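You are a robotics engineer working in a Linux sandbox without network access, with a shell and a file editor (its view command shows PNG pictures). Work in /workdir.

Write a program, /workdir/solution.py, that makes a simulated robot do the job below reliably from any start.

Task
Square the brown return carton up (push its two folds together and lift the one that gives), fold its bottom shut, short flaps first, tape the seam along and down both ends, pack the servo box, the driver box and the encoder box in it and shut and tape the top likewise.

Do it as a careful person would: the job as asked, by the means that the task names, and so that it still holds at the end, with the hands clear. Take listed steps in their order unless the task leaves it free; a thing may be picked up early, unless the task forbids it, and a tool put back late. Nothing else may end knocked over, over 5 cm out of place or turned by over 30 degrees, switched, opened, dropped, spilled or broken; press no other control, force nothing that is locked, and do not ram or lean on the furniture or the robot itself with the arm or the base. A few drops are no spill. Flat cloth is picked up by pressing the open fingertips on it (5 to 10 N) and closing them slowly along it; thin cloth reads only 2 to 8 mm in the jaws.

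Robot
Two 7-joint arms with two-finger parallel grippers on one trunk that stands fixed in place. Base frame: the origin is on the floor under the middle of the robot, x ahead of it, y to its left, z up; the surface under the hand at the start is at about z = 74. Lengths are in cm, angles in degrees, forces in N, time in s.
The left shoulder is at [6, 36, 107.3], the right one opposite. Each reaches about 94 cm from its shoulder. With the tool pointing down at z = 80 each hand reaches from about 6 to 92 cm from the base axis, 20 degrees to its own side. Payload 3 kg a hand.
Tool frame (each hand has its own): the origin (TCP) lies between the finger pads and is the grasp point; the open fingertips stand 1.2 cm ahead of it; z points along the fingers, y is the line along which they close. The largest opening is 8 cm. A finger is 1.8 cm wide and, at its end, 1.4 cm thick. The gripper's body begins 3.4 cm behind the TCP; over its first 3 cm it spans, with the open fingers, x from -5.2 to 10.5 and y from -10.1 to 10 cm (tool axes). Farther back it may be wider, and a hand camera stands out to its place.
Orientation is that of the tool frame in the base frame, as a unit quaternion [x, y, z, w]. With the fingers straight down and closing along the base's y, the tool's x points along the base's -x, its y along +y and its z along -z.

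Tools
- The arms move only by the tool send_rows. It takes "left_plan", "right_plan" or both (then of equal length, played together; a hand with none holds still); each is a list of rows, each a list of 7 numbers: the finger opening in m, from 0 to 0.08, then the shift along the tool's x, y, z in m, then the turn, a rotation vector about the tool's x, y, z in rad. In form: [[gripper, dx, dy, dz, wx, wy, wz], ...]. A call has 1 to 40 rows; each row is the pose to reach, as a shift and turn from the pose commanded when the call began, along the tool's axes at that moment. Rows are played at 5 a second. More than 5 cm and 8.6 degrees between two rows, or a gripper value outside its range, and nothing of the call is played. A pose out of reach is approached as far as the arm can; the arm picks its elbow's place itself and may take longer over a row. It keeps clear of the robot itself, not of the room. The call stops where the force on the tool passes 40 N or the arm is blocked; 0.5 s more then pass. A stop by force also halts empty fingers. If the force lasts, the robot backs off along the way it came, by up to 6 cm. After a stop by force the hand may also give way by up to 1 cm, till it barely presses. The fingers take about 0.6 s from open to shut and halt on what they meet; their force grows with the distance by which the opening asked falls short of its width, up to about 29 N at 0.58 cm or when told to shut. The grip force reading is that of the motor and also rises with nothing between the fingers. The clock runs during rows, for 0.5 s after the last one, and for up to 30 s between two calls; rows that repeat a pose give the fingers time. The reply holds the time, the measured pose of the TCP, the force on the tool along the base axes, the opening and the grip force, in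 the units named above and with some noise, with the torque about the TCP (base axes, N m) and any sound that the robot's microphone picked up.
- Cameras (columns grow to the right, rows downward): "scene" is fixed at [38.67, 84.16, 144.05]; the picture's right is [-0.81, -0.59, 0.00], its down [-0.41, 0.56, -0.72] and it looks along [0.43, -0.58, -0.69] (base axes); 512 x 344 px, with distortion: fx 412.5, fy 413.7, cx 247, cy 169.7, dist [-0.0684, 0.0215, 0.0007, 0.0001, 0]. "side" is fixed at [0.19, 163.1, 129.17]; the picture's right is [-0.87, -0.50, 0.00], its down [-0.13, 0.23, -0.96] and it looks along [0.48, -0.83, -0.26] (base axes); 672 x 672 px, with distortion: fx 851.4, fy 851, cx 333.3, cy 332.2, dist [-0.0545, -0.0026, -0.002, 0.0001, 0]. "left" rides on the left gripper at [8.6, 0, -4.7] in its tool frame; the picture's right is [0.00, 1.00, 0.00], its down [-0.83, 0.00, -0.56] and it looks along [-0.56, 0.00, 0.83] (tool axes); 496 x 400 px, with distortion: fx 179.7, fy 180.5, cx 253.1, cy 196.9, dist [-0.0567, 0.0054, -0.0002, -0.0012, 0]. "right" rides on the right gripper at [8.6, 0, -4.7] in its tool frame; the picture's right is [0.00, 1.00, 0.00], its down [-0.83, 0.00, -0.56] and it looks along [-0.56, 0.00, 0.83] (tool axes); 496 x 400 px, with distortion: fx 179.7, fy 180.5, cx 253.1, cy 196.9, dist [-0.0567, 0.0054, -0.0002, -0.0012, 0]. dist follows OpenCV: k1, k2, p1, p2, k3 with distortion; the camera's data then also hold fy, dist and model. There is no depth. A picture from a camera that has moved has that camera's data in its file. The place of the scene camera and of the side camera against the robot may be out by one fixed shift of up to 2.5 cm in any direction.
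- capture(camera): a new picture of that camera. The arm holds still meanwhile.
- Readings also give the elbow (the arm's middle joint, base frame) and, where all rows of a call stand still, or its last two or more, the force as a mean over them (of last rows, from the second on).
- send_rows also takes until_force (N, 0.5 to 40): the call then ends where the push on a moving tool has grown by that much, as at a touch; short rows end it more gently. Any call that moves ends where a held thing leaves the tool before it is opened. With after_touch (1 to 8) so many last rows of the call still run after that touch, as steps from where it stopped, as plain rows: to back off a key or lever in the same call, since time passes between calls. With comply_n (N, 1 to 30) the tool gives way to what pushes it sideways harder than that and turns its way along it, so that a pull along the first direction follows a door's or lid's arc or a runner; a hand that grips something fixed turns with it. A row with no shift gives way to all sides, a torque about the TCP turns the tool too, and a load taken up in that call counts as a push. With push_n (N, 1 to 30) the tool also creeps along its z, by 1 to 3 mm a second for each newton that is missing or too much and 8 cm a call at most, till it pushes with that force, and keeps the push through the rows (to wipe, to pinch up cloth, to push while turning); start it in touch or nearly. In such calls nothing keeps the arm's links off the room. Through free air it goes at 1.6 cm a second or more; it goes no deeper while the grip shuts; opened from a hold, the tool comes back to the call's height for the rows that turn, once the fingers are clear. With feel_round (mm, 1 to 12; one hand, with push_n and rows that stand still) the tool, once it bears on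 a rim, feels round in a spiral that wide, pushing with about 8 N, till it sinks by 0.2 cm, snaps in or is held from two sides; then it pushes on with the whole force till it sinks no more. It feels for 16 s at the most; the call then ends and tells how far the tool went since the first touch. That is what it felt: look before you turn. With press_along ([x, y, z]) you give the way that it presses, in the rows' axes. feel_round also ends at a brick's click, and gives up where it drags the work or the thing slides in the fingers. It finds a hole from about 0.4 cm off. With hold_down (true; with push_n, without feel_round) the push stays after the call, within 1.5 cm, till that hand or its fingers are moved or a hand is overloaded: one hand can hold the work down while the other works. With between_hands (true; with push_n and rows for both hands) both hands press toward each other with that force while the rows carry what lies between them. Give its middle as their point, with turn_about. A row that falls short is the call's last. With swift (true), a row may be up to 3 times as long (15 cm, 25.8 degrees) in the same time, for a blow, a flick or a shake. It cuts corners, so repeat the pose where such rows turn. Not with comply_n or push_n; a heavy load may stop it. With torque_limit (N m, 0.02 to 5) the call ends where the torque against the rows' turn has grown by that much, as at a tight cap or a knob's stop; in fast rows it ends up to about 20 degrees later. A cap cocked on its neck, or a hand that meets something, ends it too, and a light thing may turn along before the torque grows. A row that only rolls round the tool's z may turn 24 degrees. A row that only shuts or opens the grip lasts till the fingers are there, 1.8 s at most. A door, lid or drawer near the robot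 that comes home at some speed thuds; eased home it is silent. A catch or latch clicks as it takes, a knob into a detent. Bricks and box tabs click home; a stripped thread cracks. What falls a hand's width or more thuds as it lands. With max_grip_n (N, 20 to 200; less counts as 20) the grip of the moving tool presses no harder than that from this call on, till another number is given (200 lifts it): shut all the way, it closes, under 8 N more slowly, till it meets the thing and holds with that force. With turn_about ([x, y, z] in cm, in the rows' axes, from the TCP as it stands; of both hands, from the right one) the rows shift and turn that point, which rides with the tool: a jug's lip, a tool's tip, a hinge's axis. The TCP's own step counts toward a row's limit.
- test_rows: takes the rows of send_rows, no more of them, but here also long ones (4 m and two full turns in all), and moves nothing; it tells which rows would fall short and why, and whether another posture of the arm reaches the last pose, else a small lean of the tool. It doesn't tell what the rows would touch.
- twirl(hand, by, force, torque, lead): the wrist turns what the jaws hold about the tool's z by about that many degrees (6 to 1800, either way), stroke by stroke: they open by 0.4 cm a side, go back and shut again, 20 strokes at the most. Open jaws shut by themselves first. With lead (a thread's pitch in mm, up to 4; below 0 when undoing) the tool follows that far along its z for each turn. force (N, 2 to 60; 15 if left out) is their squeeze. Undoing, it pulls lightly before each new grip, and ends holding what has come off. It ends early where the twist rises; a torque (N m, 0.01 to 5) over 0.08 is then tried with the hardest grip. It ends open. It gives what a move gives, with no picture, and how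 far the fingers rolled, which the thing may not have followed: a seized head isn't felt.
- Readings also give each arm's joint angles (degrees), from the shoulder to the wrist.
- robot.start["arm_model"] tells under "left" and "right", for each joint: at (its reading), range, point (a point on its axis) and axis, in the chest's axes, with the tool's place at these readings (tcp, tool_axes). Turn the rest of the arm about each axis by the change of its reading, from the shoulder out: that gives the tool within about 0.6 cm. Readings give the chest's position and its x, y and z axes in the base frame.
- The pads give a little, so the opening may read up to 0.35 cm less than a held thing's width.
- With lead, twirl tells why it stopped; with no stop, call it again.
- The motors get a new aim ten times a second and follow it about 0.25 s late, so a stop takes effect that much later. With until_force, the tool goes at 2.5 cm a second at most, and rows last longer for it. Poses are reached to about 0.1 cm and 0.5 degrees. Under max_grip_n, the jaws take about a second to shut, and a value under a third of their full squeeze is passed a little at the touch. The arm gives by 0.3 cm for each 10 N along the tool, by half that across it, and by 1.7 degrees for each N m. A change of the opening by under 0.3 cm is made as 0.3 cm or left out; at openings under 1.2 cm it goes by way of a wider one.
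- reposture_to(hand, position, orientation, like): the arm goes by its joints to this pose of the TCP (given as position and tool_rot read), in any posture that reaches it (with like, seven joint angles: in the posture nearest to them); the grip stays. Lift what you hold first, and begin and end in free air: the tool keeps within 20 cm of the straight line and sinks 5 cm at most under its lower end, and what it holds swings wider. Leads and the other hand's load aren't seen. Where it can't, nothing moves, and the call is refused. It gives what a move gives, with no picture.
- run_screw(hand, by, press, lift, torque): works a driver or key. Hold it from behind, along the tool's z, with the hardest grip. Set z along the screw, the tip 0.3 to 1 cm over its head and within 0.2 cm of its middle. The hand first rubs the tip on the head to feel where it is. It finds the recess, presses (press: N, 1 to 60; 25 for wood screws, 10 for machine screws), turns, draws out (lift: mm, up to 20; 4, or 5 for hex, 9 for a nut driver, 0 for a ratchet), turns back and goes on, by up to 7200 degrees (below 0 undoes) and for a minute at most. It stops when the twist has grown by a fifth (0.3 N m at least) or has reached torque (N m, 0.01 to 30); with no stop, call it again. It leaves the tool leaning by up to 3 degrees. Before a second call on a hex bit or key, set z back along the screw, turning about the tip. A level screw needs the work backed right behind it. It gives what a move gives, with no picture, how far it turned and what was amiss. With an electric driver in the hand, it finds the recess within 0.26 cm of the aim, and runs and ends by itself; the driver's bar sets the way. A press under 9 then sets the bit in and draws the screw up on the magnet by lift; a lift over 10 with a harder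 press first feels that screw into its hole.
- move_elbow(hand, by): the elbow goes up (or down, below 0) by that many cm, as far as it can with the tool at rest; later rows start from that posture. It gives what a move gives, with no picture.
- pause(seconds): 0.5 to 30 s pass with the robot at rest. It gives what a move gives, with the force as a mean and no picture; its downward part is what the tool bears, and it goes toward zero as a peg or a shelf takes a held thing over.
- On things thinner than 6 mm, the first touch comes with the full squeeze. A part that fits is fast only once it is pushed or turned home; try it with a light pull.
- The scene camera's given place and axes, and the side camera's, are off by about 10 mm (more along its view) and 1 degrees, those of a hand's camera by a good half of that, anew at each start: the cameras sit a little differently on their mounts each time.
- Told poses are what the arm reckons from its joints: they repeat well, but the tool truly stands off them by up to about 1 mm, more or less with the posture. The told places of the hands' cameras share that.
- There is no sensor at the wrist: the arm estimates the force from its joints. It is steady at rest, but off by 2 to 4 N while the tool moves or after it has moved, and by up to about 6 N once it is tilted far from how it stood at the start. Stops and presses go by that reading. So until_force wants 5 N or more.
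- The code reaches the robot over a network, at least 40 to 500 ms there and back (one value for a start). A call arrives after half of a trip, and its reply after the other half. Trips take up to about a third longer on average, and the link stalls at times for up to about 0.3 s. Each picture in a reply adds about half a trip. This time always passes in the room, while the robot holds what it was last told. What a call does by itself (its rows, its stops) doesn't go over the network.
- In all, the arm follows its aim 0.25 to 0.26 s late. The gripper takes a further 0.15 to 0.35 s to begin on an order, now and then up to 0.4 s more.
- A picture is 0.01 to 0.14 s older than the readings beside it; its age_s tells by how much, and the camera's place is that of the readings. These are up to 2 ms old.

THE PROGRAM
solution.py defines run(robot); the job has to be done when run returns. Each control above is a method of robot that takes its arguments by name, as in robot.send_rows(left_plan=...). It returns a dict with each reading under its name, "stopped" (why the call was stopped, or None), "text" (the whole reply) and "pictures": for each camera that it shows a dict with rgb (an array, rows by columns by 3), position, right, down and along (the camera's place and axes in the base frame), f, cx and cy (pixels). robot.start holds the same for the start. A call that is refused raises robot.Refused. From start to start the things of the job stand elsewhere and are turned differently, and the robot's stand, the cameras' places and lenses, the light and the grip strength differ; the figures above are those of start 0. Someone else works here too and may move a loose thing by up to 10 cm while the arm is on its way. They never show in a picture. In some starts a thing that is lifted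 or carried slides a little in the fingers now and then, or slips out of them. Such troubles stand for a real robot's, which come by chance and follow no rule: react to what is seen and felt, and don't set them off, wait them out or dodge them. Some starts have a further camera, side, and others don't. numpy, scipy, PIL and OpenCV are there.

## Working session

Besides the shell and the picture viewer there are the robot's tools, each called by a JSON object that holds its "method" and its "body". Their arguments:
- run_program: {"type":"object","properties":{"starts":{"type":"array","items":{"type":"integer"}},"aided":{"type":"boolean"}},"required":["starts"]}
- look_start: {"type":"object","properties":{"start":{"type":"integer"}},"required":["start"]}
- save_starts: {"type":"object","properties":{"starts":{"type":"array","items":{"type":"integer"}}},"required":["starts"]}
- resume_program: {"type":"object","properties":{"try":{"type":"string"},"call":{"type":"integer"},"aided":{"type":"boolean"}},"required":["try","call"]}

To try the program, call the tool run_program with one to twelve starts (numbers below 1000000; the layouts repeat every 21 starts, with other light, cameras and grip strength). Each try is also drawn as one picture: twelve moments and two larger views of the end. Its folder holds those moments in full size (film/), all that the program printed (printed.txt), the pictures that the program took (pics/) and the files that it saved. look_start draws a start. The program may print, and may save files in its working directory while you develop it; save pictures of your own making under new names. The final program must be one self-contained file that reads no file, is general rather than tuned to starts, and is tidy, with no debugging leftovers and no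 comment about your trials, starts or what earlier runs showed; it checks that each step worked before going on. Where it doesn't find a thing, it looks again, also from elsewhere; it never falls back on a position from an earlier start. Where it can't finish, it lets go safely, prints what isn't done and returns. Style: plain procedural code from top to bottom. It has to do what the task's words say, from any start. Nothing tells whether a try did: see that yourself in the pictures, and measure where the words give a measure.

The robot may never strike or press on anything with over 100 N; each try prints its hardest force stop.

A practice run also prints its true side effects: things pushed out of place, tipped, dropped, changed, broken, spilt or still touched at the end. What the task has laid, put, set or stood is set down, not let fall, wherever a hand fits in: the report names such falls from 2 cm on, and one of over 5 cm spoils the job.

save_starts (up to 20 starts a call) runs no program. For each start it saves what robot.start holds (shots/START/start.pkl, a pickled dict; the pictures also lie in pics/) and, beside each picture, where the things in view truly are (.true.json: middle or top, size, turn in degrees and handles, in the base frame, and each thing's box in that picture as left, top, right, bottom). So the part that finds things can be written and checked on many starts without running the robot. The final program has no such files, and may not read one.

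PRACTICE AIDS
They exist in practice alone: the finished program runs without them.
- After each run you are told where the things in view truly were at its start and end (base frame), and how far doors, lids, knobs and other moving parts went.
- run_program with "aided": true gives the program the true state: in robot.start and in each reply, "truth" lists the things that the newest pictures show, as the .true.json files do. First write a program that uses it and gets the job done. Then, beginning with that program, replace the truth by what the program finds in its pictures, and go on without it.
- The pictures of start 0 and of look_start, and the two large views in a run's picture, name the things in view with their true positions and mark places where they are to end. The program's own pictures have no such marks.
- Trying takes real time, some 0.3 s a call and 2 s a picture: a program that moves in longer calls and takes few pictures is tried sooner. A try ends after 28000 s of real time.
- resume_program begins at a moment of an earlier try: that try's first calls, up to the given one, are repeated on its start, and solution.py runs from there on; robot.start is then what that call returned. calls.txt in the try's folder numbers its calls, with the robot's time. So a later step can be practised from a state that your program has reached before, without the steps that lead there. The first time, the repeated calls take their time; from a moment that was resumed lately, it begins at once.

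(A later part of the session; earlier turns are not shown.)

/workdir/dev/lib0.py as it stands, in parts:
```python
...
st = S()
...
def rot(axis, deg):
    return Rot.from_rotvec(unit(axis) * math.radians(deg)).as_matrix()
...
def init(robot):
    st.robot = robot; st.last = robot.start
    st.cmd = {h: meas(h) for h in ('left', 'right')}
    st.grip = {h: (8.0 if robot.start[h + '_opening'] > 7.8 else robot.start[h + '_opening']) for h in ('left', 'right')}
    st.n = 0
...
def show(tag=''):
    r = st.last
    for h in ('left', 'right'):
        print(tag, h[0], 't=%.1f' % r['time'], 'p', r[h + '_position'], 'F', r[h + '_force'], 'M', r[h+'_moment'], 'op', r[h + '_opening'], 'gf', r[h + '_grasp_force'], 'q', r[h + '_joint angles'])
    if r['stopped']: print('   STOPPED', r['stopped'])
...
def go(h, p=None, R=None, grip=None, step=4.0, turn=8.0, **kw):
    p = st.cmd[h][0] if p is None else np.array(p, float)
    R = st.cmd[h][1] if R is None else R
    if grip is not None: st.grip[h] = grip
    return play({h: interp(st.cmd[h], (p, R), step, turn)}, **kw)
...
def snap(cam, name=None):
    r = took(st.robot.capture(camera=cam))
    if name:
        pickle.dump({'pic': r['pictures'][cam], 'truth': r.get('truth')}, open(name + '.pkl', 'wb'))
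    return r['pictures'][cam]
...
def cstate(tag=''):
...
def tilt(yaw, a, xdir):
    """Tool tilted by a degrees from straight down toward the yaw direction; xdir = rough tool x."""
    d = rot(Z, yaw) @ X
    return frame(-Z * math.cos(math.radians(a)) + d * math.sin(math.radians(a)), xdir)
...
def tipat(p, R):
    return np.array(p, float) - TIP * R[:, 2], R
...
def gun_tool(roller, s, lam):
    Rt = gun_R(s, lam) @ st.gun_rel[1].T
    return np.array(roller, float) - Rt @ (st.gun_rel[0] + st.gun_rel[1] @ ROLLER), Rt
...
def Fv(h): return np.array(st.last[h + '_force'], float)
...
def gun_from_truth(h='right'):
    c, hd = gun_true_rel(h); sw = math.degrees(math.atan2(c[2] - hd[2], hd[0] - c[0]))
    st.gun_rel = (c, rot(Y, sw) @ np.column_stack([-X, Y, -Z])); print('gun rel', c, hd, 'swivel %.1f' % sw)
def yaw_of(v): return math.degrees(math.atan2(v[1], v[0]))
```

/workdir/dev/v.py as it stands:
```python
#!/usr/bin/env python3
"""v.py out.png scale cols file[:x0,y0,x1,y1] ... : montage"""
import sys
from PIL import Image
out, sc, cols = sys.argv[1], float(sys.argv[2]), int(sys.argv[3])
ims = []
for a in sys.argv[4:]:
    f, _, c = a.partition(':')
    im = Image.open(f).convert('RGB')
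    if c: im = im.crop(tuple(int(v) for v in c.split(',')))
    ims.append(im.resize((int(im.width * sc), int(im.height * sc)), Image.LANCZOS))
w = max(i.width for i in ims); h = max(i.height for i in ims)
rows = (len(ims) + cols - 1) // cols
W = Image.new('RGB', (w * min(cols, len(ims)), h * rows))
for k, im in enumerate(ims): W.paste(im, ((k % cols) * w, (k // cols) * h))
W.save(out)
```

{"method": "resume_program", "body": {"try": "026_start6", "call": 127, "aided": true}}

```text
start 6: the program ran to its end; ended at 429 s after 32 calls; force stops 0; side effects: pk carton back bottom is still touched; pk carton front bottom is still touched; pk gun is still touched; picture: runs/027_start6/film.png
truly, at the start (base frame, cm): brown return carton middle [73.8, 34.0, 74.2], turned -99.0 degrees; servo box middle [65.6, 67.5, 76.1], turned 174.0 degrees; brown return carton inside top [69.9, 34.6, 81.3], turned -99.0 degrees; driver box middle [84.7, 67.3, 75.5], turned -116.0 degrees; encoder box middle [74.3, -18.6, 75.7], turned 60.0 degrees; brown return carton right bottom flap middle [63.5, 18.5, 74.4], turned to -0.0 degrees (shut 90.0, open 0.0); brown return carton back bottom flap middle [63.5, 21.5, 75.1], turned to 0.0 degrees (shut 90.0, open 0.0); brown return carton back wall middle [71.6, 20.2, 75.1], turned to 178.0 degrees (shut 90.0, open 0.0); brown return carton back top flap middle [79.6, 18.9, 75.1], turned to 0.0 degrees (shut 90.0, open 0.0); brown return carton front bottom flap middle [65.8, 35.3, 74.2], turned to 0.0 degrees (shut 90.0, open 0.0); red tape gun middle [82.2, -1.8, 76.9], turned 3.0 degrees; brown return carton left bottom flap middle [66.6, 38.2, 74.8], turned to 0.0 degrees (shut 90.0, open 0.0)
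truly, at the end (base frame, cm): brown return carton middle [65.0, 0.9, 85.6], turned -25.0 degrees; servo box middle [65.6, 67.5, 76.1], turned 174.0 degrees; brown return carton inside top [68.0, 7.4, 89.6], turned -25.0 degrees; driver box middle [84.7, 67.3, 75.5], turned -116.0 degrees; encoder box middle [74.3, -18.6, 75.7], turned 60.0 degrees; brown return carton left bottom flap middle [62.0, 10.3, 89.8], turned to 89.5 degrees (shut 90.0, open 0.0); brown return carton left wall middle [58.7, 11.8, 85.6], turned to 91.1 degrees (shut 90.0, open 0.0); red tape gun middle [79.1, 2.3, 105.8], turned -25.0 degrees; brown return carton back bottom flap middle [69.3, 10.8, 90.4], turned to 87.0 degrees (shut 90.0, open 0.0); brown return carton front bottom flap middle [66.5, 4.1, 90.3], turned to 87.2 degrees (shut 90.0, open 0.0); brown return carton back wall middle [70.9, 14.0, 85.6], turned to 88.9 degrees (shut 90.0, open 0.0); brown return carton left top flap middle [58.7, 11.8, 77.9], turned to -0.0 degrees (shut 90.0, open 0.0); brown return carton right bottom flap middle [73.9, 4.6, 89.8], turned to 89.5 degrees (shut 90.0, open 0.0); brown return carton back top flap middle [70.9, 14.2, 77.5], turned to -1.5 degrees (shut 90.0, open 0.0)
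truly, parts that move: brown return carton right bottom flap turns from 90 (shut) to 0 (open) degrees: -0 at the start, -0 to 89.5 on the way, 89.5 at the end; brown return carton back bottom flap turns from 90 (shut) to 0 (open) degrees: 0 at the start, 0 to 87 on the way, 87 at the end; brown return carton back wall turns from 90 (shut) to 0 (open) degrees: 178 at the start, 87.7 to 178 on the way, 88.9 at the end; brown return carton back top flap turns from 90 (shut) to 0 (open) degrees: 0 at the start, -3 to 1 on the way, -1.5 at the end; brown return carton front bottom flap turns from 90 (shut) to 0 (open) degrees: 0 at the start, 0 to 87.2 on the way, 87.2 at the end; brown return carton left bottom flap turns from 90 (shut) to 0 (open) degrees: 0 at the start, 0 to 89.5 on the way, 89.5 at the end; brown return carton left wall turns from 90 (shut) to 0 (open) degrees: 90 at the start, 89.9 to 92.3 on the way, 91.1 at the end; brown return carton right wall turns from 90 (shut) to 0 (open) degrees: 90 at the start, 89.9 to 92.3 on the way, 91.1 at the end
f=90 lw=91 rbf=90 rw=91 | FL [-1.1, 1.9, 12.6] FR [-0.4, -1.7, -0.7]
d 11.9 Fs -1.1 Fw -0.6 Fz 1.6 op 2.21 C[65.1, 1.0, 85.6] y-25 t90 bbf=87 fbf=87 lbf=90 lw=91 rbf=90 rw=91 | FL [-0.8, 1.7, 12.6] FR [-0.1, -1.8, -0.1]
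d 11.6 Fs 0.2 Fw -0.1 Fz 1.4 op 2.21 C[65.1, 1.0, 85.6] y-25 t90 bbf=87 fbf=87 lbf=90 lw=91 rbf=90 rw=91 | FL [-0.9, 1.7, 12.5] FR [-1.5, -1.7, -0.3]
d 11.3 Fs -2.9 Fw -1.0 Fz 1.7 op 2.21 C[65.1, 1.0, 85.6] y-25 t90 bbf=87 fbf=87 lbf=90 lw=91 rbf=90 rw=91 | FL [-1.9, 1.9, 13.2] FR [1.7, -2.2, 0.0]
d 11.0 Fs -4.5 Fw -1.9 Fz 1.5 op 2.21 C[65.1, 1.0, 85.6] y-25 t90 bbf=87 fbf=87 lbf=90 lw=91 rbf=90 rw=91 | FL [-1.3, 1.9, 12.4] FR [3.5, -2.1, -0.2]
   >> heard: rip
z -3.5 Fs -4.5 Fw -2.4 Fz 1.3 op 2.21 C[65.1, 1.0, 85.6] y-25 t90 bbf=87 fbf=87 lbf=90 lw=91 rbf=90 rw=91 | FL [-1.5, 1.8, 12.3] FR [3.7, -1.6, -0.4]
z -2.5 Fs -3.6 Fw -0.1 Fz 1.1 op 2.21 C[65.0, 1.0, 85.6] y-25 t90 bbf=87 fbf=87 lbf=90 lw=91 rbf=90 rw=91 | FL [-1.8, 2.0, 13.0] FR [1.9, -3.3, -0.6]
z -1.5 Fs -2.8 Fw 0.7 Fz -1.3 op 2.21 C[65.0, 1.0, 85.6] y-25 t90 bbf=87 fbf=87 lbf=90 lw=91 rbf=90 rw=91 | FL [-2.3, 1.9, 12.8] FR [0.8, -3.7, -3.0]
   >> heard: rip
z -0.5 Fs -3.2 Fw 2.5 Fz -1.3 op 2.21 C[65.0, 1.0, 85.6] y-25 t90 bbf=87 fbf=87 lbf=90 lw=91 rbf=90 rw=91 | FL [-1.6, 2.1, 12.7] FR [0.4, -5.5, -3.0]
   >> heard: rip
t 30 Fs -5.0 Fw 1.0 Fz -1.0 op 2.21 C[65.0, 1.0, 85.6] y-25 t90 bbf=87 fbf=87 lbf=90 lw=91 rbf=90 rw=91 | FL [-1.8, 2.3, 12.2] FR [2.7, -4.9, -2.7]
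   >> heard: rip
t 60 Fs -3.7 Fw -0.8 Fz 1.8 op 2.21 C[65.1, 1.0, 85.6] y-25 t90 bbf=87 fbf=87 lbf=90 lw=91 rbf=90 rw=91 | FL [-1.0, 1.4, 12.2] FR [2.3, -2.7, 0.1]
t 90 Fs -7.8 Fw -2.0 Fz 2.7 op 2.21 C[65.0, 0.9, 85.6] y-25 t90 bbf=87 fbf=87 lbf=90 lw=91 rbf=90 rw=91 | FL [-1.1, 1.8, 12.1] FR [6.5, -3.4, 1.0]
x 8.0 Fs -9.1 Fw -0.1 Fz 10.5 op 2.37 C[65.0, 0.9, 85.6] y-25 t90 bbf=87 fbf=87 lbf=90 lw=91 rbf=90 rw=91 | FL [-1.6, 1.7, 12.3] FR [6.9, -5.7, 8.8]
x 6.0 Fs -8.7 Fw -0.9 Fz 10.5 op 2.59 C[65.0, 0.9, 85.6] y-25 t90 bbf=87 fbf=87 lbf=90 lw=91 rbf=90 rw=91 | FL [-1.2, 1.1, 11.7] FR [6.9, -4.8, 8.8]
x 4.0 Fs -10.6 Fw -0.7 Fz 11.5 op 2.83 C[65.0, 0.9, 85.6] y-25 t90 bbf=87 fbf=87 lbf=90 lw=91 rbf=90 rw=91 | FL [-1.2, 0.0, 11.2] FR [8.5, -5.7, 9.8]
 l t=426.2 p [61.05, 10.83, 91.93] F [-1.2, 0.0, 11.2] M [0.08, 0.01, 0.3] op 7.94 gf 0.1 q [24.1, 16.8, -2.4, 134.3, -19.1, -1.6, 19.2]
 r t=426.2 p [76.57, 3.35, 109.5] F [8.5, -5.7, 9.8] M [0.07, -1.19, -0.11] op 2.83 gf 27.8 q [9.3, 32.9, 20.2, 87.3, 95.2, 33.5, 62.5]
```

```bash
cd /workdir; head -30 runs/027_start6/printed.txt | cut -c1-220; ls runs/027_start6/pics/*.png; python3 dev/v.py view/a.png 1 2 $(ls runs/027_start6/pics/*side.png | tail -4)
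```

```text
gun rel [-4.12  1.8   1.11] [ 4.89 -0.02 -1.22] swivel 14.5
press C[65.0, 1.0, 85.6] y-25 t90 bbf=86 fbf=86 ftf=9 lbf=90 lw=91 rbf=90 | FL [-2.6, 2.5, 14.1] FR [-0.4, -0.5, -3.7]
 l t=393.9 p [61.06, 10.9, 91.98] F [-1.3, 1.6, 13.4] M [0.08, 0.12, 0.23] op 7.94 gf 0.0 q [24.0, 16.7, -2.4, 134.3, -19.1, -1.5, 19.2]
 r t=393.9 p [73.59, -1.74, 113.71] F [-3.2, -1.5, -2.7] M [0.26, 0.11, -0.37] op 2.21 gf 28.2 q [9.2, 19.9, 16.5, 99.7, 107.6, 32.1, 24.6]
 l t=396.1 p [61.08, 10.91, 91.96] F [-1.0, 1.8, 12.5] M [0.11, 0.06, 0.21] op 7.92 gf 0.1 q [24.0, 16.8, -2.3, 134.3, -19.1, -1.6, 19.2]
 r t=396.1 p [87.87, -1.81, 109.94] F [-1.3, -3.0, -5.2] M [0.27, 0.03, -0.27] op 2.21 gf 27.7 q [11.0, 53.4, 9.7, 53.7, 77.5, 48.0, 95.3]
gun rel [-4.01  1.66  1.1 ] [ 5.04 -0.08 -1.3 ] swivel 14.9
 l t=398.2 p [61.08, 10.91, 91.96] F [-0.7, 2.2, 12.5] M [0.08, 0.08, 0.22] op 7.92 gf 0.1 q [24.0, 16.8, -2.4, 134.3, -19.1, -1.6, 19.2]
 r t=398.2 p [88.3, -1.91, 101.65] F [-1.8, -1.4, -1.4] M [0.0, 0.14, -0.49] op 2.21 gf 28.2 q [9.9, 61.3, 11.5, 50.9, 79.1, 48.9, 94.4]
d 12.2 Fs -0.8 Fw -0.6 Fz 1.0 op 2.21 C[65.1, 1.0, 85.6] y-25 t90 bbf=87 fbf=87 lbf=90 lw=91 rbf=90 rw=91 | FL [-1.1, 1.9, 12.6] FR [-0.4, -1.7, -0.7]
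d 11.9 Fs -1.1 Fw -0.6 Fz 1.6 op 2.21 C[65.1, 1.0, 85.6] y-25 t90 bbf=87 fbf=87 lbf=90 lw=91 rbf=90 rw=91 | FL [-0.8, 1.7, 12.6] FR [-0.1, -1.8, -0.1]
d 11.6 Fs 0.2 Fw -0.1 Fz 1.4 op 2.21 C[65.1, 1.0, 85.6] y-25 t90 bbf=87 fbf=87 lbf=90 lw=91 rbf=90 rw=91 | FL [-0.9, 1.7, 12.5] FR [-1.5, -1.7, -0.3]
d 11.3 Fs -2.9 Fw -1.0 Fz 1.7 op 2.21 C[65.1, 1.0, 85.6] y-25 t90 bbf=87 fbf=87 lbf=90 lw=91 rbf=90 rw=91 | FL [-1.9, 1.9, 13.2] FR [1.7, -2.2, 0.0]
d 11.0 Fs -4.5 Fw -1.9 Fz 1.5 op 2.21 C[65.1, 1.0, 85.6] y-25 t90 bbf=87 fbf=87 lbf=90 lw=91 rbf=90 rw=91 | FL [-1.3, 1.9, 12.4] FR [3.5, -2.1, -0.2]
   >> heard: rip
z -3.5 Fs -4.5 Fw -2.4 Fz 1.3 op 2.21 C[65.1, 1.0, 85.6] y-25 t90 bbf=87 fbf=87 lbf=90 lw=91 rbf=90 rw=91 | FL [-1.5, 1.8, 12.3] FR [3.7, -1.6, -0.4]
z -2.5 Fs -3.6 Fw -0.1 Fz 1.1 op 2.21 C[65.0, 1.0, 85.6] y-25 t90 bbf=87 fbf=87 lbf=90 lw=91 rbf=90 rw=91 | FL [-1.8, 2.0, 13.0] FR [1.9, -3.3, -0.6]
z -1.5 Fs -2.8 Fw 0.7 Fz -1.3 op 2.21 C[65.0, 1.0, 85.6] y-25 t90 bbf=87 fbf=87 lbf=90 lw=91 rbf=90 rw=91 | FL [-2.3, 1.9, 12.8] FR [0.8, -3.7, -3.0]
   >> heard: rip
z -0.5 Fs -3.2 Fw 2.5 Fz -1.3 op 2.21 C[65.0, 1.0, 85.6] y-25 t90 bbf=87 fbf=87 lbf=90 lw=91 rbf=90 rw=91 | FL [-1.6, 2.1, 12.7] FR [0.4, -5.5, -3.0]
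   >> heard: rip
t 30 Fs -5.0 Fw 1.0 Fz -1.0 op 2.21 C[65.0, 1.0, 85.6] y-25 t90 bbf=87 fbf=87 lbf=90 lw=91 rbf=90 rw=91 | FL [-1.8, 2.3, 12.2] FR [2.7, -4.9, -2.7]
   >> heard: rip
t 60 Fs -3.7 Fw -0.8 Fz 1.8 op 2.21 C[65.1, 1.0, 85.6] y-25 t90 bbf=87 fbf=87 lbf=90 lw=91 rbf=90 rw=91 | FL [-1.0, 1.4, 12.2] FR [2.3, -2.7, 0.1]
t 90 Fs -7.8 Fw -2.0 Fz 2.7 op 2.21 C[65.0, 0.9, 85.6] y-25 t90 bbf=87 fbf=87 lbf=90 lw=91 rbf=90 rw=91 | FL [-1.1, 1.8, 12.1] FR [6.5, -3.4, 1.0]
x 8.0 Fs -9.1 Fw -0.1 Fz 10.5 op 2.37 C[65.0, 0.9, 85.6] y-25 t90 bbf=87 fbf=87 lbf=90 lw=91 rbf=90 rw=91 | FL [-1.6, 1.7, 12.3] FR [6.9, -5.7, 8.8]
x 6.0 Fs -8.7 Fw -0.9 Fz 10.5 op 2.59 C[65.0, 0.9, 85.6] y-25 t90 bbf=87 fbf=87 lbf=90 lw=91 rbf=90 rw=91 | FL [-1.2, 1.1, 11.7] FR [6.9, -4.8, 8.8]
x 4.0 Fs -10.6 Fw -0.7 Fz 11.5 op 2.83 C[65.0, 0.9, 85.6] y-25 t90 bbf=87 fbf=87 lbf=90 lw=91 rbf=90 rw=91 | FL [-1.2, 0.0, 11.2] FR [8.5, -5.7, 9.8]
 l t=426.2 p [61.05, 10.83, 91.93] F [-1.2, 0.0, 11.2] M [0.08, 0.01, 0.3] op 7.94 gf 0.1 q [24.1, 16.8, -2.4, 134.3, -19.1, -1.6, 19.2]
 r t=426.2 p [76.57, 3.35, 109.5] F [8.5, -5.7, 9.8] M [0.07, -1.19, -0.11] op 2.83 gf 27.8 q [9.3, 32.9, 20.2, 87.3, 95.2, 33.5, 62.5]
runs/027_start6/pics/170_scene.png
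runs/027_start6/pics/171_side.png
runs/027_start6/pics/175_side.png
runs/027_start6/pics/177_side.png
runs/027_start6/pics/178_right.png
runs/027_start6/pics/185_side.png
runs/027_start6/pics/186_right.png
runs/027_start6/pics/192_side.png
runs/027_start6/pics/193_right.png
runs/027_start6/pics/200_side.png
runs/027_start6/pics/201_right.png
runs/027_start6/pics/202_scene.png
runs/027_start6/pics/203_left.png
```

View /workdir/view/a.png

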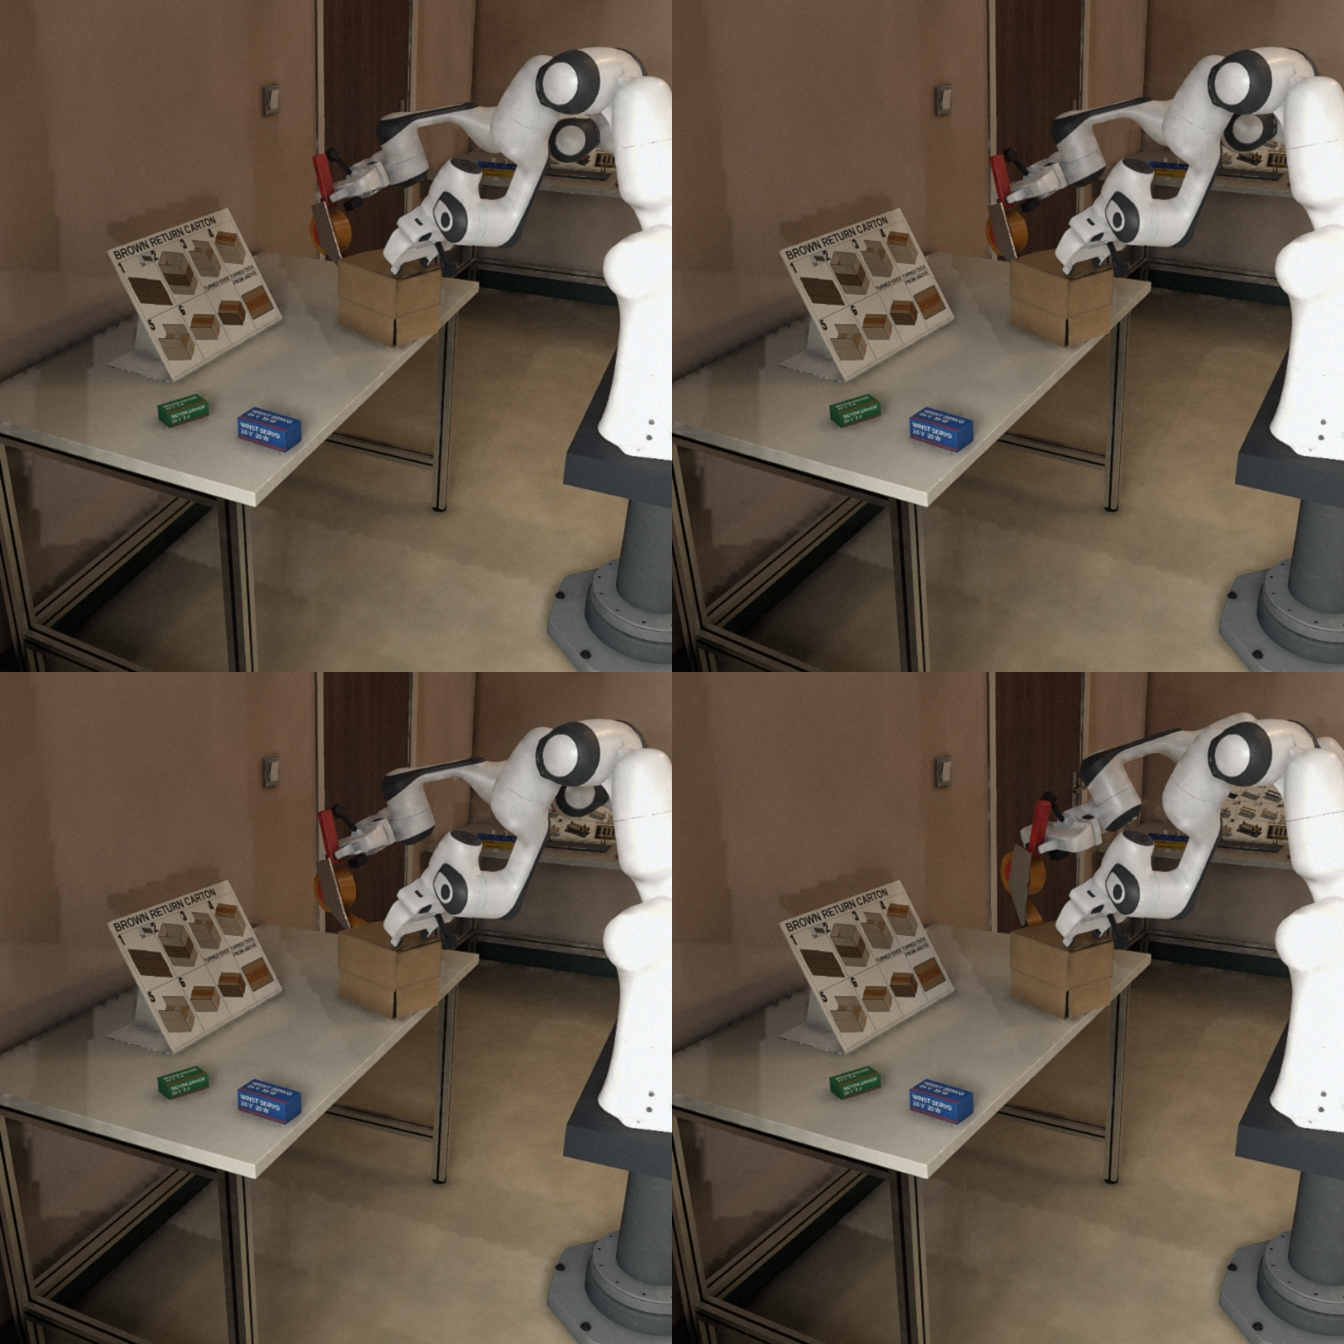

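```bash
cd /workdir; P=runs/027_start6/pics; python3 dev/v.py view/a.png 1.4 2 $P/186_right.png $P/193_right.png $P/201_right.png $P/203_left.png; python3 dev/v.py view/b.png 5 2 $P/192_side.png:290,110,430,290  $P/200_side.png:290,110,430,290
```

```text
(no output)
```

View /workdir/view/a.png

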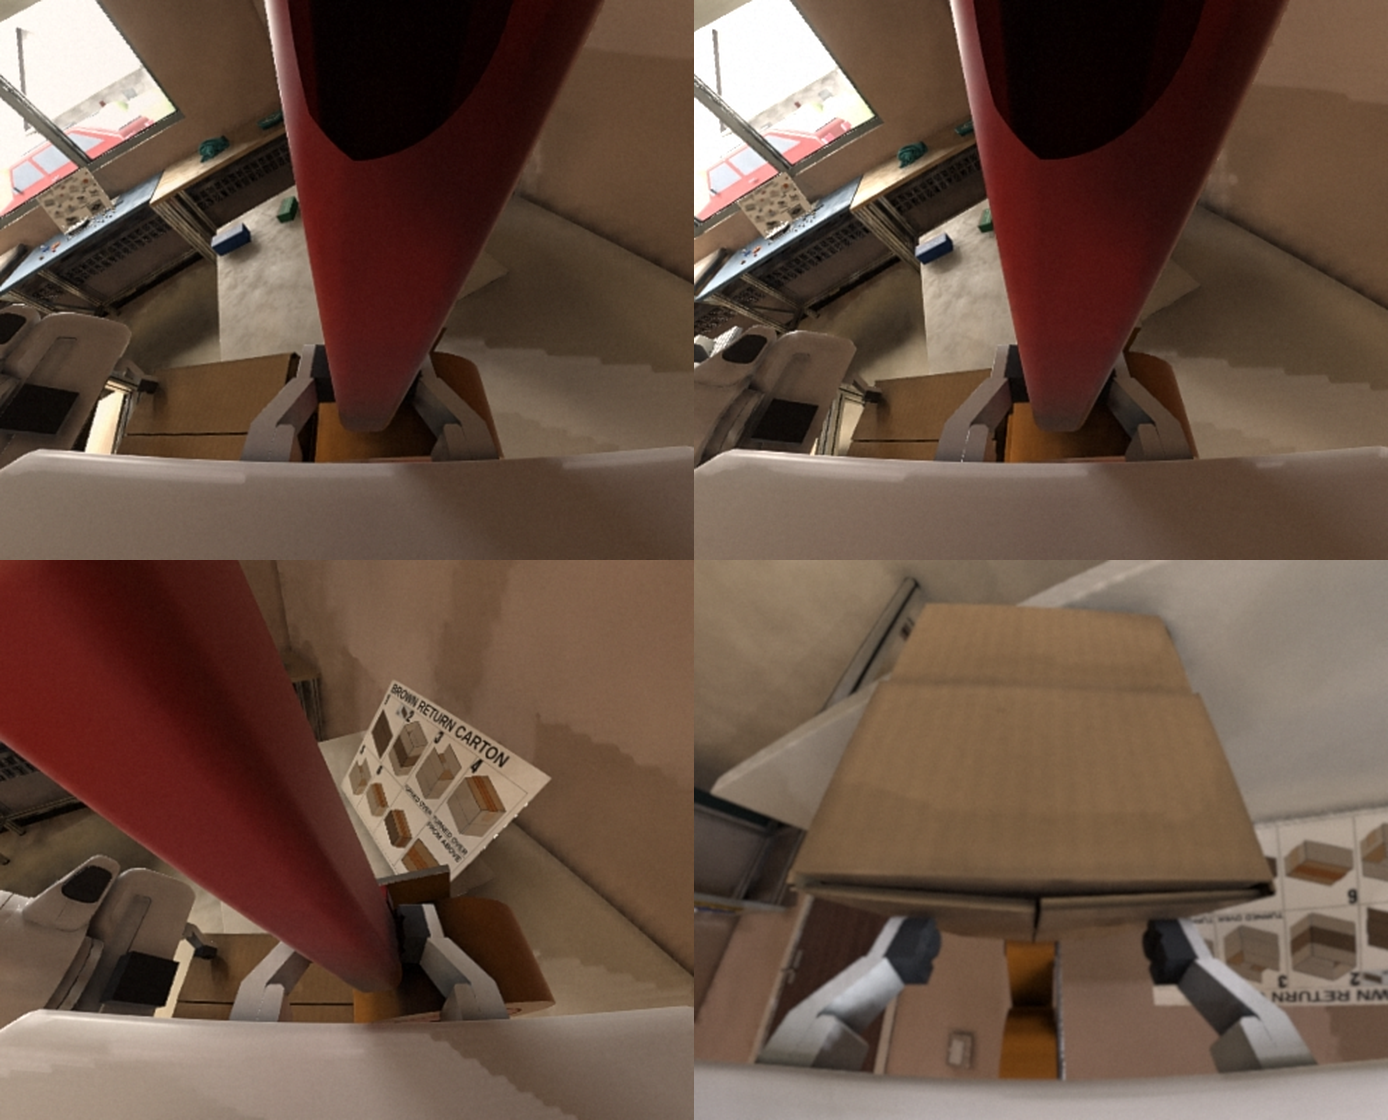

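View /workdir/view/b.png

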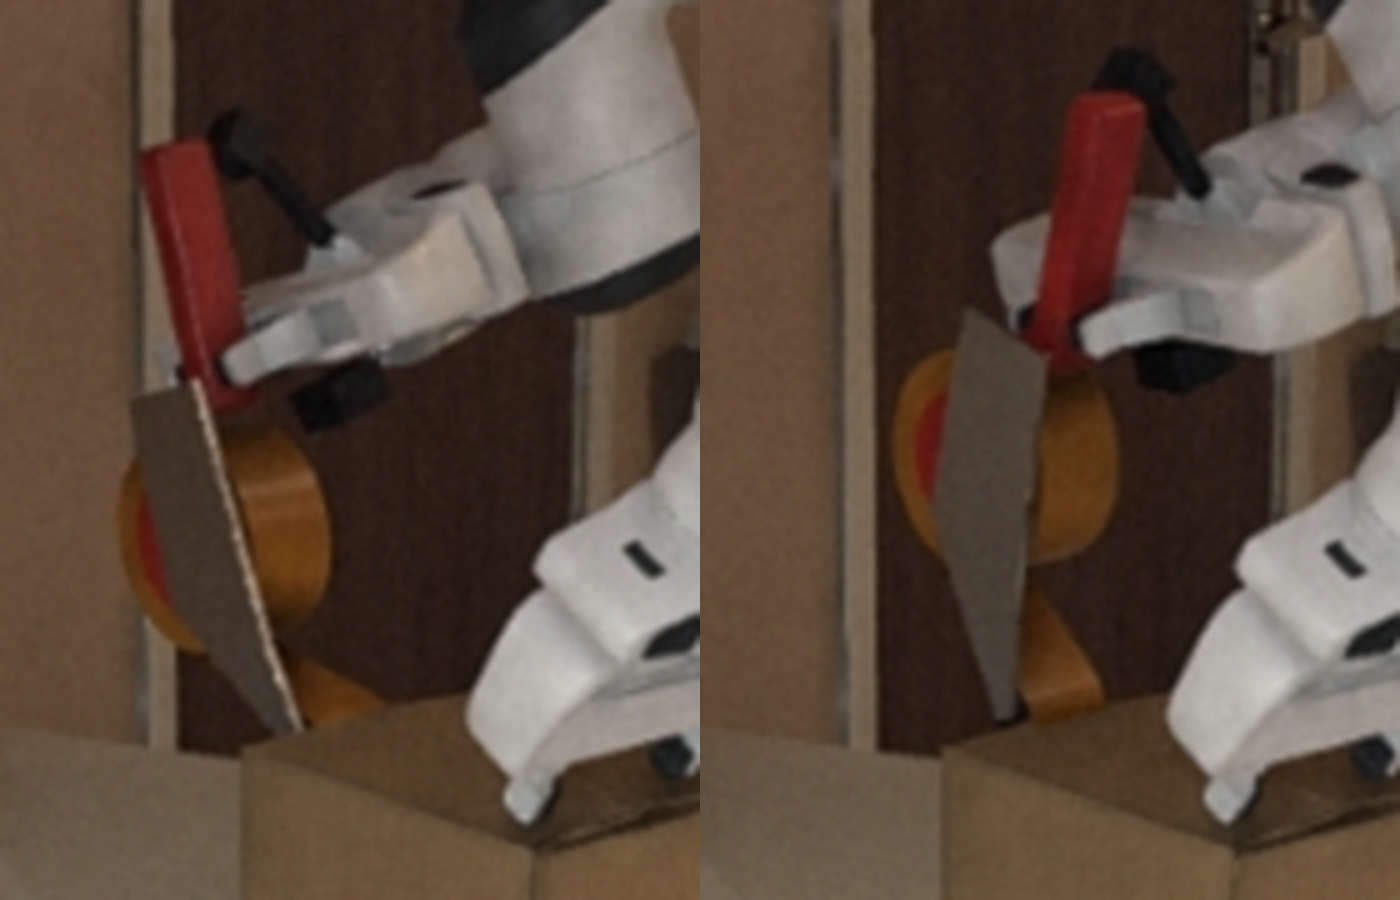

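```bash
cd /workdir; tail -34 runs/027_start6/calls.txt | tr '\n' ';'
cat > dev/e18.py <<'E'
def run(robot):
    init(robot); st.grip['right'] = 0; st.grip['left'] = 8; H = 'right'
    c = np.array([-4.01, 1.66, 1.1]); st.gun_rel = (c, rot(Y, 14.9) @ np.column_stack([-X, Y, -Z]))
    C = np.array([68.0, 7.5, 90.6]); s = rot(Z, 155) @ X; w = np.cross(Z, s)
    F0 = np.array([-0.4, -1.0, -2.5])
    def df(tag):
        F = Fv(H) - F0; M = np.array(st.last['right_moment']); cstate('%s Fs %.1f Fw %.1f Fz %.1f Mw %.2f op %.2f' % (tag, F @ s, F @ w, F[2], M @ w, st.last['right_opening'])); return F
    def mv(x, z, lam, step=0.6):
        go(H, *gun_tool(C + x * s + z * Z, s, lam), step=step, turn=4); return df('x %.1f z %.1f l %d' % (x, z, lam))
    mv(-11.1, 0, -20); mv(-11.1, 1.0, -20); mv(-10.8, 1.9, -15); mv(-9.3, 1.9, -10); snap('side')
    for z in np.arange(1.7, 0.3, -0.2):
        if mv(-9.3, z, -10)[2] > 3.5: break
    for x in (-8, -6, -4): mv(x, z, -10)
    snap('side'); snap('scene'); gun_from_truth()
    # the left hand changes to the side
    go('left', st.cmd['left'][0] + 3 * Z + 1 * s, step=1); cstate('left up'); snap('scene'); cstate('left up')
    RL = tilt(yaw_of(w), 40, -w); PL = C - 5.7 * w + 0.6 * Z
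    go('left', st.cmd['left'][0] + 4 * Z - 10 * w); go('left', *tipat(PL + 4 * Z - 2 * w, RL)); go('left', *tipat(PL + Z, RL)); show()
    f0 = Fv('left')
    for dz in np.arange(0.2, -1.5, -0.2):
        go('left', *tipat(PL + dz * Z, RL)); cstate('L %.1f' % dz)
        if (Fv('left') - f0)[2] > 14: break
    snap('side'); snap('left')
    for x, l in ((-2, -5), (0, 0), (3, 10), (6, 20), (9, 30)): mv(x, z, l)
    snap('side'); snap('scene'); snap('left'); show()
E
cat dev/lib0.py dev/e18.py > solution.py
```

```text
126 387.2 s capture;127 387.8 s capture;128 388.4 s capture;129 390.0 s send_rows;130 393.9 s send_rows;131 396.1 s send_rows;132 396.5 s capture;133 398.2 s send_rows;134 398.7 s capture;135 399.3 s capture;136 401.5 s pause;137 402.6 s send_rows;138 403.7 s send_rows;139 404.8 s send_rows;140 405.9 s send_rows;141 407.1 s send_rows;142 407.5 s capture;143 408.2 s capture;144 409.7 s send_rows;145 411.0 s send_rows;146 412.3 s send_rows;147 413.7 s send_rows;148 414.1 s capture;149 414.8 s capture;150 416.9 s send_rows;151 418.9 s send_rows;152 420.9 s send_rows;153 422.8 s send_rows;154 424.5 s send_rows;155 426.2 s send_rows;156 426.7 s capture;157 427.3 s capture;158 428.0 s capture;159 428.6 s capture;
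```

{"method": "resume_program", "body": {"try": "027_start6", "call": 146, "aided": true}}

```text
start 6: the program ran to its end; ended at 460 s after 31 calls; force stops 0; side effects: pk carton back bottom is still touched; pk gun is still touched; picture: runs/028_start6/film.png
truly, at the start (base frame, cm): brown return carton middle [73.8, 34.0, 74.2], turned -99.0 degrees; servo box middle [65.6, 67.5, 76.1], turned 174.0 degrees; brown return carton inside top [69.9, 34.6, 81.3], turned -99.0 degrees; driver box middle [84.7, 67.3, 75.5], turned -116.0 degrees; encoder box middle [74.3, -18.6, 75.7], turned 60.0 degrees; brown return carton right bottom flap middle [63.5, 18.5, 74.4], turned to -0.0 degrees (shut 90.0, open 0.0); brown return carton back bottom flap middle [63.5, 21.5, 75.1], turned to 0.0 degrees (shut 90.0, open 0.0); brown return carton back wall middle [71.6, 20.2, 75.1], turned to 178.0 degrees (shut 90.0, open 0.0); brown return carton back top flap middle [79.6, 18.9, 75.1], turned to 0.0 degrees (shut 90.0, open 0.0); brown return carton front bottom flap middle [65.8, 35.3, 74.2], turned to 0.0 degrees (shut 90.0, open 0.0); red tape gun middle [82.2, -1.8, 76.9], turned 3.0 degrees; brown return carton left bottom flap middle [66.6, 38.2, 74.8], turned to 0.0 degrees (shut 90.0, open 0.0)
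truly, at the end (base frame, cm): servo box middle [65.6, 67.5, 76.1], turned 174.0 degrees; brown return carton inside top [67.9, 7.6, 89.6], turned -25.0 degrees; driver box middle [84.7, 67.3, 75.5], turned -116.0 degrees; brown return carton back bottom flap middle [69.2, 11.0, 90.2], turned to 90.0 degrees (shut 90.0, open 0.0); brown return carton back wall middle [70.7, 14.2, 85.6], turned to 89.1 degrees (shut 90.0, open 0.0); red tape gun middle [57.7, 12.4, 106.9], turned -26.0 degrees; brown return carton left bottom flap middle [61.8, 10.5, 89.8], turned to 89.7 degrees (shut 90.0, open 0.0); brown return carton front bottom flap middle [66.4, 4.3, 90.2], turned to 89.9 degrees (shut 90.0, open 0.0); brown return carton left wall middle [58.6, 12.0, 85.6], turned to 90.9 degrees (shut 90.0, open 0.0); brown return carton back top flap middle [70.7, 14.2, 77.5], turned to -0.2 degrees (shut 90.0, open 0.0); brown return carton left top flap middle [58.6, 12.0, 77.9], turned to -0.0 degrees (shut 90.0, open 0.0); carton leaflet middle [104.0, 34.4, 87.3], turned -93.0 degrees
truly, parts that move: brown return carton right bottom flap turns from 90 (shut) to 0 (open) degrees: -0 at the start, -0 to 89.8 on the way, 89.7 at the end; brown return carton back bottom flap turns from 90 (shut) to 0 (open) degrees: 0 at the start, 0 to 90.1 on the way, 90 at the end; brown return carton back wall turns from 90 (shut) to 0 (open) degrees: 178 at the start, 88.8 to 178 on the way, 89.1 at the end; brown return carton back top flap turns from 90 (shut) to 0 (open) degrees: 0 at the start, -1.6 to 0 on the way, -0.2 at the end; brown return carton front bottom flap turns from 90 (shut) to 0 (open) degrees: 0 at the start, 0 to 89.9 on the way, 89.9 at the end; brown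 return carton left bottom flap turns from 90 (shut) to 0 (open) degrees: 0 at the start, 0 to 89.8 on the way, 89.7 at the end; brown return carton left wall turns from 90 (shut) to 0 (open) degrees: 91.2 at the start, 90.9 to 91.2 on the way, 90.9 at the end; brown return carton left top flap turns from 90 (shut) to 0 (open) degrees: -0 at the start, -0 to -0 on the way, -0 at the end
[0.6, 0.4, 8.6] FR [1.0, -2.1, 0.8]
   >> heard: rip
x -6.0 z 1.3 l -10 Fs -2.7 Fw 1.0 Fz 4.4 Mw -0.47 op 2.21 C[65.1, 1.0, 85.6] y-25 t90 bbf=90 fbf=90 ftf=9 lbf=90 lw=91 rbf=90 rw=91 | FL [0.1, 0.6, 9.3] FR [1.6, -3.0, 1.9]
x -4.0 z 1.3 l -10 Fs -0.4 Fw 1.1 Fz 1.3 Mw -0.21 op 2.21 C[65.1, 1.0, 85.6] y-25 t90 bbf=90 fbf=90 ftf=9 lbf=90 lw=91 rbf=90 rw=91 | FL [0.1, 0.9, 9.4] FR [-0.5, -2.2, -1.2]
gun rel [-4.12  1.69  1.14] [ 4.94  0.04 -1.2 ] swivel 14.5
   >> heard: rip
left up C[64.8, 1.0, 85.6] y-25 t90 bbf=90 fbf=90 lbf=90 lw=91 rbf=90 rw=91 | FL [0.6, -2.0, 0.3] FR [-0.3, -2.5, 2.3]
left up C[64.8, 1.0, 85.6] y-25 t90 bbf=90 fbf=90 lbf=90 lw=91 rbf=90 rw=91 | FL [0.6, -2.0, 0.3] FR [-0.3, -2.5, 2.3]
 l t=439.4 p [70.67, 13.33, 92.33] F [-0.2, -2.9, -1.6] M [-0.05, 0.08, -0.28] op 8.0 gf 0.1 q [-26.2, 52.4, 49.5, 86.1, 2.0, 64.1, -103.1]
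 r t=439.4 p [77.48, 3.1, 109.02] F [-0.5, -2.5, -0.9] M [0.35, 0.34, -0.34] op 2.21 gf 27.8 q [9.4, 34.8, 18.9, 84.8, 90.8, 36.8, 75.0]
L 0.2 C[64.8, 1.1, 85.6] y-25 t90 bbf=90 fbf=90 lbf=90 lw=91 rbf=90 rw=91 | FL [-1.8, -2.2, 4.7] FR [-0.5, -2.5, -1.1]
L 0.0 C[64.8, 1.1, 85.6] y-25 t90 bbf=90 fbf=90 lbf=90 lw=91 rbf=90 rw=91 | FL [-3.8, -1.5, 9.2] FR [-0.4, -2.6, -1.7]
L -0.2 C[64.8, 1.1, 85.6] y-25 t90 bbf=90 fbf=90 lbf=90 lw=91 rbf=90 rw=91 | FL [-5.1, -1.0, 13.4] FR [-0.5, -2.4, -2.1]
x -2.0 z 1.3 l -5 Fs 2.2 Fw 2.4 Fz 0.6 Mw -0.33 op 2.21 C[64.8, 1.1, 85.6] y-25 t90 bbf=90 fbf=90 lbf=90 lw=91 rbf=90 rw=91 | FL [-4.1, -1.2, 13.2] FR [-3.4, -2.3, -1.9]
x 0.0 z 1.3 l 0 Fs 0.2 Fw 1.5 Fz 0.0 Mw -0.41 op 2.21 C[64.9, 1.1, 85.6] y-25 t90 bbf=90 fbf=90 lbf=90 lw=91 rbf=90 rw=91 | FL [-4.7, -0.9, 13.8] FR [-1.2, -2.3, -2.5]
x 3.0 z 1.3 l 10 Fs -0.1 Fw 1.4 Fz 0.1 Mw -0.43 op 2.21 C[64.9, 1.1, 85.6] y-25 t90 bbf=90 fbf=90 lbf=90 lw=91 rbf=90 rw=91 | FL [-4.5, -0.7, 13.7] FR [-0.9, -2.3, -2.4]
x 6.0 z 1.3 l 20 Fs -1.5 Fw 1.8 Fz 1.8 Mw -0.51 op 2.21 C[64.9, 1.1, 85.6] y-25 t90 bbf=90 fbf=90 lbf=90 lw=91 rbf=90 rw=91 | FL [-4.5, -0.9, 13.4] FR [0.2, -3.3, -0.7]
   >> heard: snap
x 9.0 z 1.3 l 30 Fs -1.2 Fw 1.6 Fz -0.7 Mw -0.47 op 2.21 C[64.9, 1.1, 85.6] y-25 t90 bbf=90 fbf=90 lbf=90 lw=91 rbf=90 rw=91 | FL [-4.0, -1.1, 13.3] FR [0.0, -3.0, -3.2]
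 l t=457.7 p [70.74, 13.44, 91.84] F [-4.0, -1.1, 13.3] M [-0.07, 0.05, -0.02] op 7.95 gf 0.1 q [-26.2, 52.8, 49.3, 86.2, 1.9, 63.6, -103.6]
 r t=457.7 p [54.47, 13.84, 109.78] F [0.0, -3.0, -3.2] M [0.35, 0.36, -0.19] op 2.21 gf 27.8 q [24.6, 12.3, 22.0, 111.8, 151.5, 21.8, -10.0]
```

```bash
cd /workdir; head -16 runs/028_start6/printed.txt | cut -c1-200; ls runs/028_start6/pics/*.png; P=runs/028_start6/pics; python3 dev/v.py view/b.png 3.4 2 $(for f in $(ls $P/*side.png | tail -4); do echo $f:300,120,500,340; done); python3 dev/v.py view/a.png 1.4 2 $(ls $P/*left.png $P/*scene.png | tail -4)
```

```text
   >> heard: rip
x -11.1 z 0.0 l -20 Fs -2.8 Fw 3.4 Fz -0.3 Mw 0.44 op 2.22 C[65.0, 1.0, 85.6] y-25 t90 bbf=87 fbf=87 ftf=9 lbf=90 lw=91 rbf=90 rw=91 | FL [-2.6, 2.1, 12.5] FR [0.7, -5.3, -2.8]
x -11.1 z 1.0 l -20 Fs -0.4 Fw 2.3 Fz 0.5 Mw 0.07 op 2.21 C[65.1, 1.0, 85.6] y-25 t90 bbf=87 fbf=87 ftf=9 lbf=90 lw=91 rbf=90 rw=91 | FL [-1.4, 1.4, 12.5] FR [-1.0, -3.3, -2.0]
x -10.8 z 1.9 l -15 Fs -0.3 Fw 2.2 Fz 0.1 Mw -0.26 op 2.21 C[65.1, 1.0, 85.6] y-25 t90 bbf=87 fbf=88 ftf=9 lbf=90 lw=91 rbf=90 rw=91 | FL [-1.1, 1.1, 12.2] FR [-1.1, -3.1, -2.4]
x -9.3 z 1.9 l -10 Fs -0.2 Fw 0.2 Fz 0.7 Mw -0.25 op 2.21 C[65.1, 1.0, 85.6] y-25 t90 bbf=87 fbf=88 ftf=9 lbf=90 lw=91 rbf=90 rw=91 | FL [-1.0, 1.0, 12.2] FR [-0.3, -1.3, -1.8]
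x -9.3 z 1.7 l -10 Fs -0.3 Fw -0.0 Fz 1.2 Mw -0.32 op 2.21 C[65.1, 1.0, 85.6] y-25 t90 bbf=87 fbf=88 ftf=9 lbf=90 lw=91 rbf=90 rw=91 | FL [-1.0, 1.2, 12.0] FR [-0.1, -1.1, -1.3]
x -9.3 z 1.5 l -10 Fs 0.0 Fw -0.3 Fz 2.5 Mw -0.49 op 2.21 C[65.1, 1.0, 85.6] y-25 t90 bbf=88 fbf=88 ftf=9 lbf=90 lw=91 rbf=90 rw=91 | FL [-0.4, 0.8, 10.7] FR [-0.3, -0.7, 0.0]
x -9.3 z 1.3 l -10 Fs -0.7 Fw 0.1 Fz 3.7 Mw -0.54 op 2.21 C[65.1, 1.0, 85.6] y-25 t90 bbf=90 fbf=90 ftf=9 lbf=90 lw=91 rbf=90 rw=91 | FL [-0.2, 0.9, 9.7] FR [0.2, -1.4, 1.2]
   >> heard: rip
x -8.0 z 1.3 l -10 Fs -1.7 Fw 0.4 Fz 3.3 Mw -0.50 op 2.21 C[65.1, 1.0, 85.6] y-25 t90 bbf=90 fbf=90 ftf=9 lbf=90 lw=91 rbf=90 rw=91 | FL [0.6, 0.4, 8.6] FR [1.0, -2.1, 0.8]
   >> heard: rip
x -6.0 z 1.3 l -10 Fs -2.7 Fw 1.0 Fz 4.4 Mw -0.47 op 2.21 C[65.1, 1.0, 85.6] y-25 t90 bbf=90 fbf=90 ftf=9 lbf=90 lw=91 rbf=90 rw=91 | FL [0.1, 0.6, 9.3] FR [1.6, -3.0, 1.9]
x -4.0 z 1.3 l -10 Fs -0.4 Fw 1.1 Fz 1.3 Mw -0.21 op 2.21 C[65.1, 1.0, 85.6] y-25 t90 bbf=90 fbf=90 ftf=9 lbf=90 lw=91 rbf=90 rw=91 | FL [0.1, 0.9, 9.4] FR [-0.5, -2.2, -1.2]
gun rel [-4.12  1.69  1.14] [ 4.94  0.04 -1.2 ] swivel 14.5
   >> heard: rip
left up C[64.8, 1.0, 85.6] y-25 t90 bbf=90 fbf=90 lbf=90 lw=91 rbf=90 rw=91 | FL [0.6, -2.0, 0.3] FR [-0.3, -2.5, 2.3]
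runs/028_start6/pics/197_side.png
runs/028_start6/pics/204_side.png
runs/028_start6/pics/205_scene.png
runs/028_start6/pics/207_scene.png
runs/028_start6/pics/214_side.png
runs/028_start6/pics/215_left.png
runs/028_start6/pics/222_side.png
runs/028_start6/pics/223_scene.png
runs/028_start6/pics/224_left.png
```

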